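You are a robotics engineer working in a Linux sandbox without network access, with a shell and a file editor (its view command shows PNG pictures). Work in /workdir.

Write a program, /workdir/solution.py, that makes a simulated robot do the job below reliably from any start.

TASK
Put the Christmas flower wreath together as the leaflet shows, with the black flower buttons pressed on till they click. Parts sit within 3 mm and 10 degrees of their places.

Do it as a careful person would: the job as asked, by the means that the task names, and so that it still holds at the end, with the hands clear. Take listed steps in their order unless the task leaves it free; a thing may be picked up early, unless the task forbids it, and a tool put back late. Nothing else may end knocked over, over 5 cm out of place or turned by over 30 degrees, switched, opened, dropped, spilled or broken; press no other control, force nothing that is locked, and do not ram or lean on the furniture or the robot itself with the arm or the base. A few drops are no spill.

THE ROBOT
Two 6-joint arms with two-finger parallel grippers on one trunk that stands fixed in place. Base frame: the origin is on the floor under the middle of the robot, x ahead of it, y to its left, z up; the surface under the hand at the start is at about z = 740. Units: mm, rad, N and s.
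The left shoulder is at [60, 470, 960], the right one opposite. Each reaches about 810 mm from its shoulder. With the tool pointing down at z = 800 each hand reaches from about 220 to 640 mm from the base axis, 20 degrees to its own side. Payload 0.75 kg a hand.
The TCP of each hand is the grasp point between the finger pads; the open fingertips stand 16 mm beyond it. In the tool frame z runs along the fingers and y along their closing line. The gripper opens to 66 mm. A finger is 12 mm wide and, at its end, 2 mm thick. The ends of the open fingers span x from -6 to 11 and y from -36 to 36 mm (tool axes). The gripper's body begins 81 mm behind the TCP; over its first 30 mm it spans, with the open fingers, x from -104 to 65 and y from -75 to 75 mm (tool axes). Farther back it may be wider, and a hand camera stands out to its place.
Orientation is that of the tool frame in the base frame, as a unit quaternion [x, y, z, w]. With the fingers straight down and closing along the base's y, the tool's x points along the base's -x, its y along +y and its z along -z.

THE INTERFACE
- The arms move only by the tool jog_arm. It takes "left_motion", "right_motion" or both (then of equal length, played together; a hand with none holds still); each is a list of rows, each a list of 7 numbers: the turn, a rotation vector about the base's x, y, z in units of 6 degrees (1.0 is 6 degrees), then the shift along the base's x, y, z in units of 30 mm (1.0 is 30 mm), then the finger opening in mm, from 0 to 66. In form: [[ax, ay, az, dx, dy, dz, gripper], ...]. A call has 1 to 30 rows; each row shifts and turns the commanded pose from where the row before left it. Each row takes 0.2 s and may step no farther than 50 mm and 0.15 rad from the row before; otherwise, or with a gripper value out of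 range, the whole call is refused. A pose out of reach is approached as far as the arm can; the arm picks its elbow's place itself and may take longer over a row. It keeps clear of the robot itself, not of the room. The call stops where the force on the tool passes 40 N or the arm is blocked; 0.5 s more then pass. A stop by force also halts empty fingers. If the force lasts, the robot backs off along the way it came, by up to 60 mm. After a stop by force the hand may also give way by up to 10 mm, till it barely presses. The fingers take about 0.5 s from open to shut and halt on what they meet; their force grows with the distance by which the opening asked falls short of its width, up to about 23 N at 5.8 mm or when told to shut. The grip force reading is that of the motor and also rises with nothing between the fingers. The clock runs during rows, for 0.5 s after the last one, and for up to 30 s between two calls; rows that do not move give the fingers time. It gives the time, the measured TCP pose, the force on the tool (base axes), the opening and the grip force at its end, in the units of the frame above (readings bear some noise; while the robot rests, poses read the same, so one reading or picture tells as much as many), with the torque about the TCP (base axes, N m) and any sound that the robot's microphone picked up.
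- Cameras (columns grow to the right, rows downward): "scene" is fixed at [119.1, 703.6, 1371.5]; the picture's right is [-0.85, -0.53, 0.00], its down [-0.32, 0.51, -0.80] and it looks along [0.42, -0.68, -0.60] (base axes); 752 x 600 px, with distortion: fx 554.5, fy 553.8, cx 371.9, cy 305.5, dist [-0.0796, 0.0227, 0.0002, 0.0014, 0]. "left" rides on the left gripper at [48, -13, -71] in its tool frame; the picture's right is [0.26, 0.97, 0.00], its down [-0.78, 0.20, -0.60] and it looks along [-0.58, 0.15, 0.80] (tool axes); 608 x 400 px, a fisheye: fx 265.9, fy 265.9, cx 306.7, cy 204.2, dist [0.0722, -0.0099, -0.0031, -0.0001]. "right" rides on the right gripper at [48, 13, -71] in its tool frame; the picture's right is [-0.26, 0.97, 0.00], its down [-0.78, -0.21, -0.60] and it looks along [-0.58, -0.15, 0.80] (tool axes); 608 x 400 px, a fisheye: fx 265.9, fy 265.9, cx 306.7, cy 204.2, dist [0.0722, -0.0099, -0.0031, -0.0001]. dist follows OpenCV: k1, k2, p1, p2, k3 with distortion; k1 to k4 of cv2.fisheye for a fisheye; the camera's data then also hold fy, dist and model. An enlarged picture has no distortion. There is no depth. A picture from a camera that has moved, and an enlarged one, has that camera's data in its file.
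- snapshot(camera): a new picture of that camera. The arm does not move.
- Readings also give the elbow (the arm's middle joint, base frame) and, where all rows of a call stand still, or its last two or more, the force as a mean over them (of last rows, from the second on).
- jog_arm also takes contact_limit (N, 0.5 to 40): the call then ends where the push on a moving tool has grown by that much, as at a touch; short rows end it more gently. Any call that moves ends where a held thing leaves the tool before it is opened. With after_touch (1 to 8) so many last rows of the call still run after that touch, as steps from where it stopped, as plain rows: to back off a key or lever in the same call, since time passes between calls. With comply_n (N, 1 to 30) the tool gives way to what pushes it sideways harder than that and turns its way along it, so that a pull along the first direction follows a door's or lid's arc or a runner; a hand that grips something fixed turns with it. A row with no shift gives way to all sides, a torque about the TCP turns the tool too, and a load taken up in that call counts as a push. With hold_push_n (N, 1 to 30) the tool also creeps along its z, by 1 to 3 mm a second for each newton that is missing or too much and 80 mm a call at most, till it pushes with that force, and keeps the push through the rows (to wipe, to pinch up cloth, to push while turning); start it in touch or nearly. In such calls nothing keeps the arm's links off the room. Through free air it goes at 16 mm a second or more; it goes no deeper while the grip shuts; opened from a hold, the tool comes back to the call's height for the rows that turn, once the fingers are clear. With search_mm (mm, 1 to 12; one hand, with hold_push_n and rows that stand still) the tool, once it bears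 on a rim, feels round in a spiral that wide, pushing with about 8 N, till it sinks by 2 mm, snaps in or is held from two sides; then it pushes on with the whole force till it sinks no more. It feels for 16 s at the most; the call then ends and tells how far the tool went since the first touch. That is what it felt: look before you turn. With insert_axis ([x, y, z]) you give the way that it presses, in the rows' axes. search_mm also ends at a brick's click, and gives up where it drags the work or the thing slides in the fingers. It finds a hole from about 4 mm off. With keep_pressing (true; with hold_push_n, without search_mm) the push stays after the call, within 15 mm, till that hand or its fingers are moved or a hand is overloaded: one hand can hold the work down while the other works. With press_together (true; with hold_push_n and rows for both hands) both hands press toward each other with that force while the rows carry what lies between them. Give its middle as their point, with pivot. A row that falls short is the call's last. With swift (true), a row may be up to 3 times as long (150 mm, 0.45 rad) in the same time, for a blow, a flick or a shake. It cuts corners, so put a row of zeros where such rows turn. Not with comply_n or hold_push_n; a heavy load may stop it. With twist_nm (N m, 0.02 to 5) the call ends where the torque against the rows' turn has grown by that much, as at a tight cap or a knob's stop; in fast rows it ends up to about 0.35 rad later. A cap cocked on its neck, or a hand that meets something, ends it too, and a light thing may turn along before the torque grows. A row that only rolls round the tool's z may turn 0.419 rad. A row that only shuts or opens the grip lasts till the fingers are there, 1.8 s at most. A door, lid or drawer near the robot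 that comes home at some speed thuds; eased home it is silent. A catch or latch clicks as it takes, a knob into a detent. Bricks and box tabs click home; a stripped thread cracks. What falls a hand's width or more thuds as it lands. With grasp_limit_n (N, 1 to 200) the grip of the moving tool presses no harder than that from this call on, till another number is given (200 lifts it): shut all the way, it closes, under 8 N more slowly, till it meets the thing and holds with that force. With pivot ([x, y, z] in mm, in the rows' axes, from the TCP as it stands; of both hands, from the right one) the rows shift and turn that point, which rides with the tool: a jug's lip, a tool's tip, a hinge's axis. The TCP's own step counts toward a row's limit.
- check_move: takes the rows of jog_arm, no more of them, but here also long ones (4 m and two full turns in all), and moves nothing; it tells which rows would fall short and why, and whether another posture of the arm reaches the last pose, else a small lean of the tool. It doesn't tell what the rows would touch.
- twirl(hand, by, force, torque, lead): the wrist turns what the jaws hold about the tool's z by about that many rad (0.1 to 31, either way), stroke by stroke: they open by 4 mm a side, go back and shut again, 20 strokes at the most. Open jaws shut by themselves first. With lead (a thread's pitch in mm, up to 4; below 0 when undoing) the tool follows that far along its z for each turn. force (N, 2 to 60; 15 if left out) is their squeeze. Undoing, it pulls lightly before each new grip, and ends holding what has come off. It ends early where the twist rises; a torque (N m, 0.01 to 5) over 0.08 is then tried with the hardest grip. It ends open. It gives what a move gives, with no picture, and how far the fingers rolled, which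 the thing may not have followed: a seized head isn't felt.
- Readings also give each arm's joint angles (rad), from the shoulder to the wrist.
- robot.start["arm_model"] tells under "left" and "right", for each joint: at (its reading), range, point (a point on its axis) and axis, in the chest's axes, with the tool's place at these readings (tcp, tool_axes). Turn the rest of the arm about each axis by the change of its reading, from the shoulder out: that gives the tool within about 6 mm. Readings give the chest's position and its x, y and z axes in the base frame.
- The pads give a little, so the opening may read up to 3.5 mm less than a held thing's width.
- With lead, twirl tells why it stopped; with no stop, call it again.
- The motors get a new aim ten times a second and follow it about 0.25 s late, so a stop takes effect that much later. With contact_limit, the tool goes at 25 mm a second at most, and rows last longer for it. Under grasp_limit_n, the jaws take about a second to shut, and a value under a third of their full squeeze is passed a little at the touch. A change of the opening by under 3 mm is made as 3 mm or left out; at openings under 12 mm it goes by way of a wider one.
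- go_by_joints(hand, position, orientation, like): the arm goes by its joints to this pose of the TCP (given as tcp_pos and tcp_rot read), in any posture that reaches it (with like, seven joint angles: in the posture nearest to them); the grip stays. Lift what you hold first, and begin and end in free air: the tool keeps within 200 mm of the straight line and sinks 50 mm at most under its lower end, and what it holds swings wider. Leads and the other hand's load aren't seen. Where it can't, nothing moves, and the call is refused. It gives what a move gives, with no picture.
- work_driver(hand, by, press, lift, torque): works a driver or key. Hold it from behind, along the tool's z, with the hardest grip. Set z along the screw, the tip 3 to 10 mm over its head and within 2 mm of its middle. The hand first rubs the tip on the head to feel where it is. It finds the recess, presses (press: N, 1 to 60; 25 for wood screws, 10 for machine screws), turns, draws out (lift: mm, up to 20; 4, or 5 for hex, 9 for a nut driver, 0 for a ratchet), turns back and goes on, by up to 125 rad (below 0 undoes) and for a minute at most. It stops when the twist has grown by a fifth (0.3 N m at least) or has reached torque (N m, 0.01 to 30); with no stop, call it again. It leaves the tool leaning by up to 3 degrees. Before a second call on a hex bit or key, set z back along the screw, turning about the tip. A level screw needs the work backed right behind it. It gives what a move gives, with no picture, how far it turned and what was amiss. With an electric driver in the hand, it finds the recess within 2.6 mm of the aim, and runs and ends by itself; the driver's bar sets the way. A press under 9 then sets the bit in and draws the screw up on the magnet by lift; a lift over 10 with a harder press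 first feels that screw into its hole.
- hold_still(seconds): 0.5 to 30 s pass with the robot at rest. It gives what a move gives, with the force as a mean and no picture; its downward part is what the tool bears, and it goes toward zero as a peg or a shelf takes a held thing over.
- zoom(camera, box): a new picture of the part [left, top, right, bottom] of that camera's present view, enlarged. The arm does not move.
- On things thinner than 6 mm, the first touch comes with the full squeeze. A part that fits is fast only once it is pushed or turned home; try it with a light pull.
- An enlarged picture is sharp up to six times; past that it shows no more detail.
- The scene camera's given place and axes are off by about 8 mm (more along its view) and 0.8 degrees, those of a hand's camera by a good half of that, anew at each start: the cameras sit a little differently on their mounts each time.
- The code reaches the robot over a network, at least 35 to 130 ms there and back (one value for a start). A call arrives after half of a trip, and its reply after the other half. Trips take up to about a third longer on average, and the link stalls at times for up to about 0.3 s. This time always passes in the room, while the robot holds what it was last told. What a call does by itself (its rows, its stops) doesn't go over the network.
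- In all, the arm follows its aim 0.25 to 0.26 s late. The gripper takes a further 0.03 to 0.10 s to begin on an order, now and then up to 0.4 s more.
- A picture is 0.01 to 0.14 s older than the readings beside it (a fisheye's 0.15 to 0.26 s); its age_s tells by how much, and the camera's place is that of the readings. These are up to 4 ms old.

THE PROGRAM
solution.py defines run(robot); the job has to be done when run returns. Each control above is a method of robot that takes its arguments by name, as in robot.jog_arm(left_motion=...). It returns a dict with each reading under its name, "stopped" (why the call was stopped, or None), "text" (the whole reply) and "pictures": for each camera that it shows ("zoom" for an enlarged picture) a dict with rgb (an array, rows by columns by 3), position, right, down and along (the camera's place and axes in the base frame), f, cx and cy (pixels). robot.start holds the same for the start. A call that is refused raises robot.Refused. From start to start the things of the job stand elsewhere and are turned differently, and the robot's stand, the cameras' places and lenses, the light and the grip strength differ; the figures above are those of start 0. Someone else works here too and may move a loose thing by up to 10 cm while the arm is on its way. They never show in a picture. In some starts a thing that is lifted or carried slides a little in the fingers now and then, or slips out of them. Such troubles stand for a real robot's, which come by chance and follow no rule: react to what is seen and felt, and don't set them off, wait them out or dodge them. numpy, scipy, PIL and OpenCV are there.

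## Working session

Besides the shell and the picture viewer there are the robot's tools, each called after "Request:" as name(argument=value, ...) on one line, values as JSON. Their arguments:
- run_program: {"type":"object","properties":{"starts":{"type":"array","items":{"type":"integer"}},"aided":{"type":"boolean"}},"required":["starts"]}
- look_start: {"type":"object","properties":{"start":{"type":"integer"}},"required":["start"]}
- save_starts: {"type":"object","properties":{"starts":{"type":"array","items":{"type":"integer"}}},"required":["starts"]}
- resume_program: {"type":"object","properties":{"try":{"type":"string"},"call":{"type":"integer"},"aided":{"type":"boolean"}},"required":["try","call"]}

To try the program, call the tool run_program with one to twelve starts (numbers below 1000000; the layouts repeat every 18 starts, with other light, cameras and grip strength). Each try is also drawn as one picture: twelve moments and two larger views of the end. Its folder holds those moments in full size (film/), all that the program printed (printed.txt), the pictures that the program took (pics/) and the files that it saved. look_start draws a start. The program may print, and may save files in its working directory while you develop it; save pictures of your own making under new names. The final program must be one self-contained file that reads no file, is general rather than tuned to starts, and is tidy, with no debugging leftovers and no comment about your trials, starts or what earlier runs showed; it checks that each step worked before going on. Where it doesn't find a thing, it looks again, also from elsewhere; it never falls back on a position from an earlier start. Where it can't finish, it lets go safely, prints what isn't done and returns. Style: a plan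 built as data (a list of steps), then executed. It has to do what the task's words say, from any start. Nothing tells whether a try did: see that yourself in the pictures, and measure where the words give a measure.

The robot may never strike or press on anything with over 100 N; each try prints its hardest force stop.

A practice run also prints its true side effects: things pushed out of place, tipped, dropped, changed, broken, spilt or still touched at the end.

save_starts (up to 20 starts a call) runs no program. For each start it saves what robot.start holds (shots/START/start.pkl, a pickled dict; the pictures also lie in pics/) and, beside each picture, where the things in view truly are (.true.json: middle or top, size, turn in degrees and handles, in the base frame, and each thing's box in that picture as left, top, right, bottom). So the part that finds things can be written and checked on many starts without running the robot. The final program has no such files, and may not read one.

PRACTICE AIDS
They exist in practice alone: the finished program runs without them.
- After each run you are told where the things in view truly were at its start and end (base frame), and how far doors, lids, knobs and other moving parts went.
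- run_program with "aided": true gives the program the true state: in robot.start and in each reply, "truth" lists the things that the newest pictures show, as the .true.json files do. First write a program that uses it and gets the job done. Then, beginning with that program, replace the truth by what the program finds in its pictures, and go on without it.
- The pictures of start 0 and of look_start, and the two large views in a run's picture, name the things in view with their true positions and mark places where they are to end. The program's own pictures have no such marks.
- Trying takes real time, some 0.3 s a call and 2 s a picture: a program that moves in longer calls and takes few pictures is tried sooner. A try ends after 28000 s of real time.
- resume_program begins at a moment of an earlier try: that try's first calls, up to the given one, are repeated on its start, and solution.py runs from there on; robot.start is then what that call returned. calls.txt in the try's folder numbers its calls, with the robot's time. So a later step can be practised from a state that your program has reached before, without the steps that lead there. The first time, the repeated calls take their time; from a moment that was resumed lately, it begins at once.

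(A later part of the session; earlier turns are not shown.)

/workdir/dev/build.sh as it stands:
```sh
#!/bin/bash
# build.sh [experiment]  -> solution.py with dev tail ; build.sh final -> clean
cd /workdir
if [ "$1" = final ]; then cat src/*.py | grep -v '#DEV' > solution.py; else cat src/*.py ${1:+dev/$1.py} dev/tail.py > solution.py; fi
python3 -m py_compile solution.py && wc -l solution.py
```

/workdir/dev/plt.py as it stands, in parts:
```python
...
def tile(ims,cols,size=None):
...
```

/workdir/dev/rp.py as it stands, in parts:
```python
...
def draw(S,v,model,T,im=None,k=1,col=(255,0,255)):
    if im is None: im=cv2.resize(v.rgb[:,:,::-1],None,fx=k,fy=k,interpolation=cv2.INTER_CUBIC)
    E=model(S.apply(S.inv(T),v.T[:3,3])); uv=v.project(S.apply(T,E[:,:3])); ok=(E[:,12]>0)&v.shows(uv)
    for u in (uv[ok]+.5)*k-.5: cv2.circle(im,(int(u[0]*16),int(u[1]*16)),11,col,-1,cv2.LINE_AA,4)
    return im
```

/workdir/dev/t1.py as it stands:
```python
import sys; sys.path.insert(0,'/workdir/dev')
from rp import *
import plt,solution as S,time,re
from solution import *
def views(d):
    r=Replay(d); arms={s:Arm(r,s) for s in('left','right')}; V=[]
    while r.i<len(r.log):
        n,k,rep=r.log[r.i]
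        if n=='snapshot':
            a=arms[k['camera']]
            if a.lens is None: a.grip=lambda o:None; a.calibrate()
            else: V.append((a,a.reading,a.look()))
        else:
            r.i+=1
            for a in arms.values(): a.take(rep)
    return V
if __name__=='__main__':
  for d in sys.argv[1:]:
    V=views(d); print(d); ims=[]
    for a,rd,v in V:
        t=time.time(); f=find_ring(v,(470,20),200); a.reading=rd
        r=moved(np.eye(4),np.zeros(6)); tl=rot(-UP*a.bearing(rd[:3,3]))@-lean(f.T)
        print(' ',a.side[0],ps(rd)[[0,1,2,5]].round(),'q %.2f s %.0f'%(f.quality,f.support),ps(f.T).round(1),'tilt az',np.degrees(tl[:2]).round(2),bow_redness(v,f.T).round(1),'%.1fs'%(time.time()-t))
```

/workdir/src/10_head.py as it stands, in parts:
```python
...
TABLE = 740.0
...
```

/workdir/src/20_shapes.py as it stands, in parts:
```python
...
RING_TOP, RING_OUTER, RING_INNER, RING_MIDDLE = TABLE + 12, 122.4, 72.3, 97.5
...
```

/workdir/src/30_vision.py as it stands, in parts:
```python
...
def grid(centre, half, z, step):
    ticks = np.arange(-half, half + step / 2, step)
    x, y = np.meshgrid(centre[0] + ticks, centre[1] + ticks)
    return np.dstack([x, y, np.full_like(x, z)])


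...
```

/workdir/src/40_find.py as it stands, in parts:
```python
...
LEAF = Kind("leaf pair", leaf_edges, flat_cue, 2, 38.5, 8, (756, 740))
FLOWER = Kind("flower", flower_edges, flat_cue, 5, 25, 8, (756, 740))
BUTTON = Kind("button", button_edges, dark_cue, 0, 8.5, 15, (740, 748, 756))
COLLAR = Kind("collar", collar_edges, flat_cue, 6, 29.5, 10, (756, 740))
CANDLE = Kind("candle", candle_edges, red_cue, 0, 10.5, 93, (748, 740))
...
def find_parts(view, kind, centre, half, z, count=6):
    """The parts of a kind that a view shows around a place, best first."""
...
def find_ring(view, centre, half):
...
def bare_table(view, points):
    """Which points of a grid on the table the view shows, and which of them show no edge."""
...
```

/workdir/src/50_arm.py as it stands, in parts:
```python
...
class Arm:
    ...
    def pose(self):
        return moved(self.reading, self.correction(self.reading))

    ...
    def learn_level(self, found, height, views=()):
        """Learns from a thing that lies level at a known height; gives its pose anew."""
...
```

```bash
cd /workdir; sed -i 's/rows = model(np.array(\[0, 0, 1e4\]))/rows = model(UP * 350)/' src/40_find.py; dev/build.sh x1; python3 dev/t1.py 013_start5 013_start12 013_start15 2>&1 | sed 's/  */ /g'
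```

```text
916 solution.py
013_start5
 l [456. 345. 985. -18.] q 0.66 s 244 [ 4.428e+02 9.610e+01 7.213e+02 5.700e+00 -1.900e+00 -1.000e-01] tilt az [-6.03 0.13] [ nan 0.4 -0. -0. ] 0.2s
 l [554. 342. 981. -14.] q 0.71 s 228 [445.9 86.2 723.1 5.1 -1.3 1.4] tilt az [-5.25 0.03] [-0. nan nan -0.] 0.2s
 l [487. 180. 967. -34.] q 0.77 s 328 [ 4.404e+02 8.170e+01 7.396e+02 3.500e+00 -2.700e+00 1.000e-01] tilt az [-4.37 0.25] [-0. 0.3 nan -0. ] 0.2s
 l [415. 72. 975. -48.] q 0.76 s 434 [440.8 82. 750.2 3.4 -3.3 0.9] tilt az [-4.75 -0.38] [-0. 0.3 nan -0. ] 0.2s
 l [340. 138. 983. -50.] q 0.75 s 460 [ 4.470e+02 8.990e+01 7.513e+02 4.000e+00 -4.300e+00 3.000e-01] tilt az [-5.88 -0.23] [-0. 0.3 -0. -0. ] 0.2s
 l [307. 43. 981. -60.] q 0.79 s 433 [ 4.437e+02 8.240e+01 7.602e+02 2.400e+00 -4.100e+00 6.000e-01] tilt az [-4.76 -0. ] [-0. 0.4 -0. 0. ] 0.2s
 l [319. 140. 879. -6.] q 0.76 s 355 [435.6 75.4 752.3 2.5 -3.2 88.4] tilt az [-4.07 0.03] [ 0.5 -0. nan -0. ] 0.2s
 l [396. 42. 879. -80.] q 0.80 s 381 [ 4.352e+02 7.680e+01 7.533e+02 2.900e+00 -4.000e+00 -1.000e-01] tilt az [-4.96 0.19] [-0. nan -0. -0.] 0.2s
 r [ 447. -274. 985. 27.] q 0.66 s 131 [ 4.237e+02 8.830e+01 7.662e+02 2.800e+00 -6.000e-01 8.940e+01] tilt az [-2.27 1.79] [nan -0. -0. nan] 0.2s
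 r [402. -68. 969. 49.] q 0.69 s 384 [4.212e+02 8.870e+01 7.603e+02 2.400e+00 1.000e-01 8.900e+01] tilt az [-1.66 1.78] [nan -0. -0. -0.] 0.2s
 r [ 351. -117. 985. 51.] q 0.70 s 294 [4.178e+02 9.070e+01 7.600e+02 3.000e+00 6.000e-01 8.920e+01] tilt az [-2.33 1.94] [ 0.5 nan -0. 0. ] 0.2s
 r [ 320. -140. 880. 98.] q 0.60 s 259 [ 4.241e+02 8.610e+01 7.632e+02 2.400e+00 -2.000e-01 8.840e+01] tilt az [-1.35 2.03] [ 0.4 -0. -0. nan] 0.2s
 r [397. -41. 879. 23.] q 0.83 s 375 [4.206e+02 8.580e+01 7.599e+02 2.700e+00 5.000e-01 8.880e+01] tilt az [-2.04 1.83] [nan 0. -0. 0.] 0.2s
013_start12
 l [456. 346. 983. -17.] q 0.07 s 41 [ 4.468e+02 2.722e+02 7.553e+02 1.500e+00 -3.000e-01 1.070e+01] tilt az [-1.51 -0.15] [ 0.1 0.1 -0. nan] 0.2s
 l [555. 342. 981. -15.] q 0.65 s 206 [ 5.172e+02 -2.710e+01 7.361e+02 2.600e+00 -1.000e-01 8.180e+01] tilt az [-2.54 -0.53] [-0. nan nan nan] 0.2s
 l [486. 182. 973. -34.] q 0.75 s 376 [525.2 -30.7 741.7 2.4 -0.9 81.9] tilt az [-2.49 -0.56] [-0. -0. nan 0.5] 0.2s
 l [416. 70. 977. -48.] q 0.74 s 505 [531.5 -33.2 749.9 2.3 -1.3 82.1] tilt az [-2.46 -0.87] [-0. -0. -0. 0.5] 0.2s
 l [340. 137. 987. -50.] q 0.70 s 479 [528.8 -36.9 749.7 1.8 -1.2 81.9] tilt az [-2.04 -0.59] [-0. -0. -0. 0.5] 0.2s
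 l [307. 42. 981. -60.] q 0.69 s 300 [535.7 -39.9 756.3 1.6 -1.8 82.1] tilt az [-2.36 -0.43] [-0. 0. -0. nan] 0.2s
 l [320. 140. 880. -6.] q 0.69 s 164 [523.8 -46.2 750.1 1.6 -1.2 80.7] tilt az [-1.97 -0.53] [-0. nan nan 0.5] 0.2s
 l [397. 42. 881. -80.] q 0.75 s 387 [530.8 -38.6 752.7 2.1 -1.6 81.8] tilt az [-2.57 -0.63] [-0. -0. -0. nan] 0.2s
 r [ 444. -274. 985. 27.] q 0.66 s 126 [ 5.293e+02 -4.130e+01 7.445e+02 -1.400e+00 -6.000e-01 8.490e+01] tilt az [ 1.53 -0.06] [ nan 0. -0. 0.4] 0.2s
 r [400. -68. 967. 49.] q 0.70 s 439 [535. -39.4 752. -1.3 -1.3 84.8] tilt az [ 1.79 -0.13] [ 0. -0. -0. nan] 0.2s
 r [ 351. -118. 986. 50.] q 0.70 s 426 [533. -39.8 751.9 -1.3 -1.1 84.7] tilt az [ 1.67 -0.32] [ 0. -0. nan 0.5] 0.2s
 r [ 320. -140. 880. 98.] q 0.69 s 253 [532.5 -32.6 754. -0.9 -1.5 85.6] tilt az [1.78 0.23] [ nan -0. -0. 0.4] 0.2s
 r [397. -41. 880. 23.] q 0.74 s 409 [532.8 -36.6 753. -1.1 -1.1 85. ] tilt az [ 1.56 -0.19] [ 0. -0. 0. 0.5] 0.2s
013_start15
 l [454. 345. 985. -17.] q 0.76 s 294 [435.4 93.1 765.1 -2.4 1.9 5. ] tilt az [ 2.92 -1.1 ] [nan 0.3 0. 0. ] 0.2s
 l [552. 342. 982. -14.] q 0.81 s 231 [435.4 90.7 768.3 -2.9 1.8 4.7] tilt az [ 3.23 -1. ] [ 0. nan nan nan] 0.2s
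 l [488. 182. 969. -34.] q 0.85 s 357 [428.9 96.8 758. -2.4 2.6 5.1] tilt az [ 3.48 -0.85] [ 0. nan nan 0.] 0.2s
 l [415. 72. 974. -48.] q 0.83 s 420 [424.2 103.5 751.4 -1.6 3. 4.7] tilt az [ 3.28 -0.85] [ 0. nan nan 0.] 0.2s
 l [342. 137. 985. -50.] q 0.81 s 502 [425.4 105. 750.1 -1.5 2.9 4.8] tilt az [ 3.23 -0.74] [0. 0.4 0. 0. ] 0.2s
 l [306. 42. 980. -60.] q 0.81 s 496 [421.5 108.8 745.3 -0.9 3.4 4.7] tilt az [ 3.38 -0.9 ] [0. 0.5 0. 0. ] 0.2s
 l [320. 139. 881. -6.] q 0.73 s 381 [430.5 110.2 748.2 -1.7 3.2 6.2] tilt az [ 3.52 -0.66] [0. 0.5 0. nan] 0.2s
 l [397. 42. 880. -80.] q 0.85 s 331 [428.5 108.2 750.5 -1.3 2.9 5.2] tilt az [ 3.08 -0.79] [ 0. nan nan 0.] 0.2s
 r [ 445. -272. 985. 27.] q 0.68 s 116 [442.9 96.4 734.6 -2.4 -0.8 4.1] tilt az [ 2.52 -0.42] [nan nan -0. nan] 0.1s
 r [403. -68. 969. 50.] q 0.69 s 389 [446.8 99.8 744. -1.9 -1.7 3.4] tilt az [ 2.57 -0.36] [ 0. nan -0. -0.] 0.2s
 r [ 351. -116. 987. 50.] q 0.66 s 368 [448.7 97.6 743.9 -2. -1.8 3.1] tilt az [ 2.65 -0.4 ] [-0. 0.4 nan -0. ] 0.2s
 r [ 319. -139. 880. 98.] q 0.61 s 202 [442.4 104.3 744.4 -1.7 -2. 4.5] tilt az [ 2.64 -0.07] [ nan 0.4 -0. nan] 0.2s
 r [397. -42. 881. 23.] q 0.76 s 387 [443.3 102.1 745.6 -1.8 -1.6 3.6] tilt az [ 2.39 -0.46] [-0. nan -0. -0.] 0.2s
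```

```bash
cd /workdir; cat > dev/t2.py <<'E'
import sys; sys.path.insert(0,'/workdir/dev')
from t1 import *
ims=[]; fs=[]
for d in sys.argv[1:]:
    V=views(d); print(d)
    for a,rd,v in V:
        a.reading=rd; v.T=a.pose@a.mount; f=find_ring(v,(470,20),200); v.ring=None
        if f.quality>.5: v.ring=a.learn_level(f,RING_TOP,[v])
    for i,(a,rd,v) in enumerate(V):
        a.reading=rd; v.T=a.pose@a.mount
        if i in(0,4,8) or (i==7 and len(V)==14):
            if len(V)==14 and i in (4,8): continue
            im=cv2.resize(v.rgb[:,:,::-1],None,fx=1.5,fy=1.5)
            for kind in((LEAF,FLOWER,BUTTON) if a.side=='left' else (COLLAR,CANDLE)):
                t=time.time(); P=find_parts(v,kind,(470,300) if a.side=='left' else (450,-250),270,kind.rests[0],8)
                print(' ',i,kind.name[:6],' '.join('%.2f/%.2f%s'%(p.quality,p.dev[0],(p.colour or '')[:1]) for p in P),'%.1fs'%(time.time()-t))
                for p in P:
                    if p.quality>.35: draw(S,v,kind.edges,p.T,im,1.5)
            if i in (0,8,7): ims.append(im)
    E=[]
    for a,rd,v in V[2:5]+V[9:11]:
        if v.ring is None: continue
        a.reading=rd; v.T=a.pose@a.mount
        seen,e=bare_table(v,grid((430,30),330,TABLE+2,2.)); E.append(np.where(seen,np.uint8(np.clip(255-e*255/0.12,0,255)),128).astype(np.uint8))
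    fs+=E[:5]
cv2.imwrite('pics/a.png',plt.tile(ims,2,760)); cv2.imwrite('pics/b.png',plt.tile(fs,5))
print([n for n in S.NOTES if 'colour' in n][:0])
E
python3 dev/t2.py 013_start5 013_start12 013_start15 2>&1 | sed 's/  */ /g'
```

```text
013_start5
 0 leaf p 0.59/0.33 0.55/0.38 0.55/0.30 0.42/0.28 0.23/0.23 0.20/0.22 0.20/0.24 0.18/0.23 0.5s
 0 flower 0.68/0.47t 0.66/0.43y 0.64/0.46p 0.58/0.40o 0.23/0.24y 0.22/0.22o 0.17/0.21y 0.15/0.22y 0.3s
 0 button 0.99/0.24 0.95/0.23 0.70/0.24 0.45/0.23 0.37/0.27 0.22/0.29 0.18/0.22 0.15/0.27 0.1s
 4 leaf p 0.57/0.31 0.19/0.21 0.19/0.23 0.19/0.23 0.18/0.22 0.18/0.23 0.16/0.22 0.14/0.22 0.4s
 4 flower 0.61/0.43t 0.50/0.37p 0.49/0.35y 0.20/0.19y 0.17/0.20y 0.12/0.19o 0.11/0.20y 0.09/0.20y 0.2s
 4 button 0.82/0.30 0.60/0.25 0.60/0.32 0.55/0.27 0.43/0.25 0.39/0.31 0.23/0.25 0.23/0.31 0.1s
 8 collar 0.68/0.25 0.59/0.28 0.57/0.13 0.54/0.24 0.2s
 8 candle 0.44/0.16 0.0s
013_start12
 0 leaf p 0.66/0.38 0.62/0.42 0.60/0.37 0.57/0.43 0.24/0.22 0.17/0.22 0.16/0.22 0.11/0.21 0.5s
 0 flower 0.70/0.35t 0.68/0.45o 0.65/0.45p 0.24/0.18y 0.20/0.17y 0.17/0.17y 0.15/0.17o 0.14/0.19o 0.3s
 0 button 1.00/0.25 1.00/0.25 1.00/0.26 0.99/0.34 0.40/0.23 0.25/0.31 0.24/0.30 0.19/0.30 0.1s
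 4 leaf p 0.62/0.40 0.62/0.40 0.60/0.41 0.60/0.41 0.25/0.24 0.24/0.21 0.22/0.23 0.16/0.21 0.4s
 4 flower 0.63/0.40o 0.24/0.23y 0.22/0.22y 0.21/0.18o 0.20/0.19o 0.18/0.18y 0.13/0.19y 0.09/0.22o 0.2s
 4 button 0.95/0.27 0.90/0.31 0.76/0.35 0.71/0.34 0.61/0.25 0.32/0.29 0.19/0.23 0.18/0.25 0.1s
 8 collar 0.65/0.27 0.65/0.26 0.61/0.26 0.59/0.28 0.09/0.14 0.09/0.13 0.07/0.13 0.07/0.14 0.2s
 8 candle 0.0s
013_start15
 0 leaf p 0.66/0.46 0.65/0.44 0.61/0.45 0.61/0.41 0.24/0.26 0.24/0.25 0.23/0.25 0.22/0.24 0.5s
 0 flower 0.72/0.48t 0.65/0.44y 0.62/0.45p 0.58/0.38o 0.25/0.23y 0.22/0.21o 0.22/0.23y 0.18/0.20o 0.3s
 0 button 1.00/0.24 0.91/0.27 0.60/0.25 0.41/0.15 0.25/0.14 0.22/0.19 0.16/0.15 0.13/0.18 0.1s
 4 leaf p 0.62/0.35 0.61/0.39 0.29/0.28 0.28/0.23 0.26/0.25 0.24/0.27 0.17/0.23 0.17/0.25 0.3s
 4 flower 0.61/0.42t 0.54/0.36o 0.52/0.35y 0.47/0.35p 0.28/0.21o 0.24/0.22y 0.21/0.23y 0.13/0.22o 0.2s
 4 button 0.81/0.29 0.66/0.31 0.58/0.29 0.42/0.31 0.36/0.28 0.34/0.28 0.31/0.28 0.22/0.29 0.1s
 8 collar 0.64/0.21 0.57/0.25 0.55/0.21 0.2s
 8 candle 0.55/0.32 0.51/0.19 0.1s
[]
```

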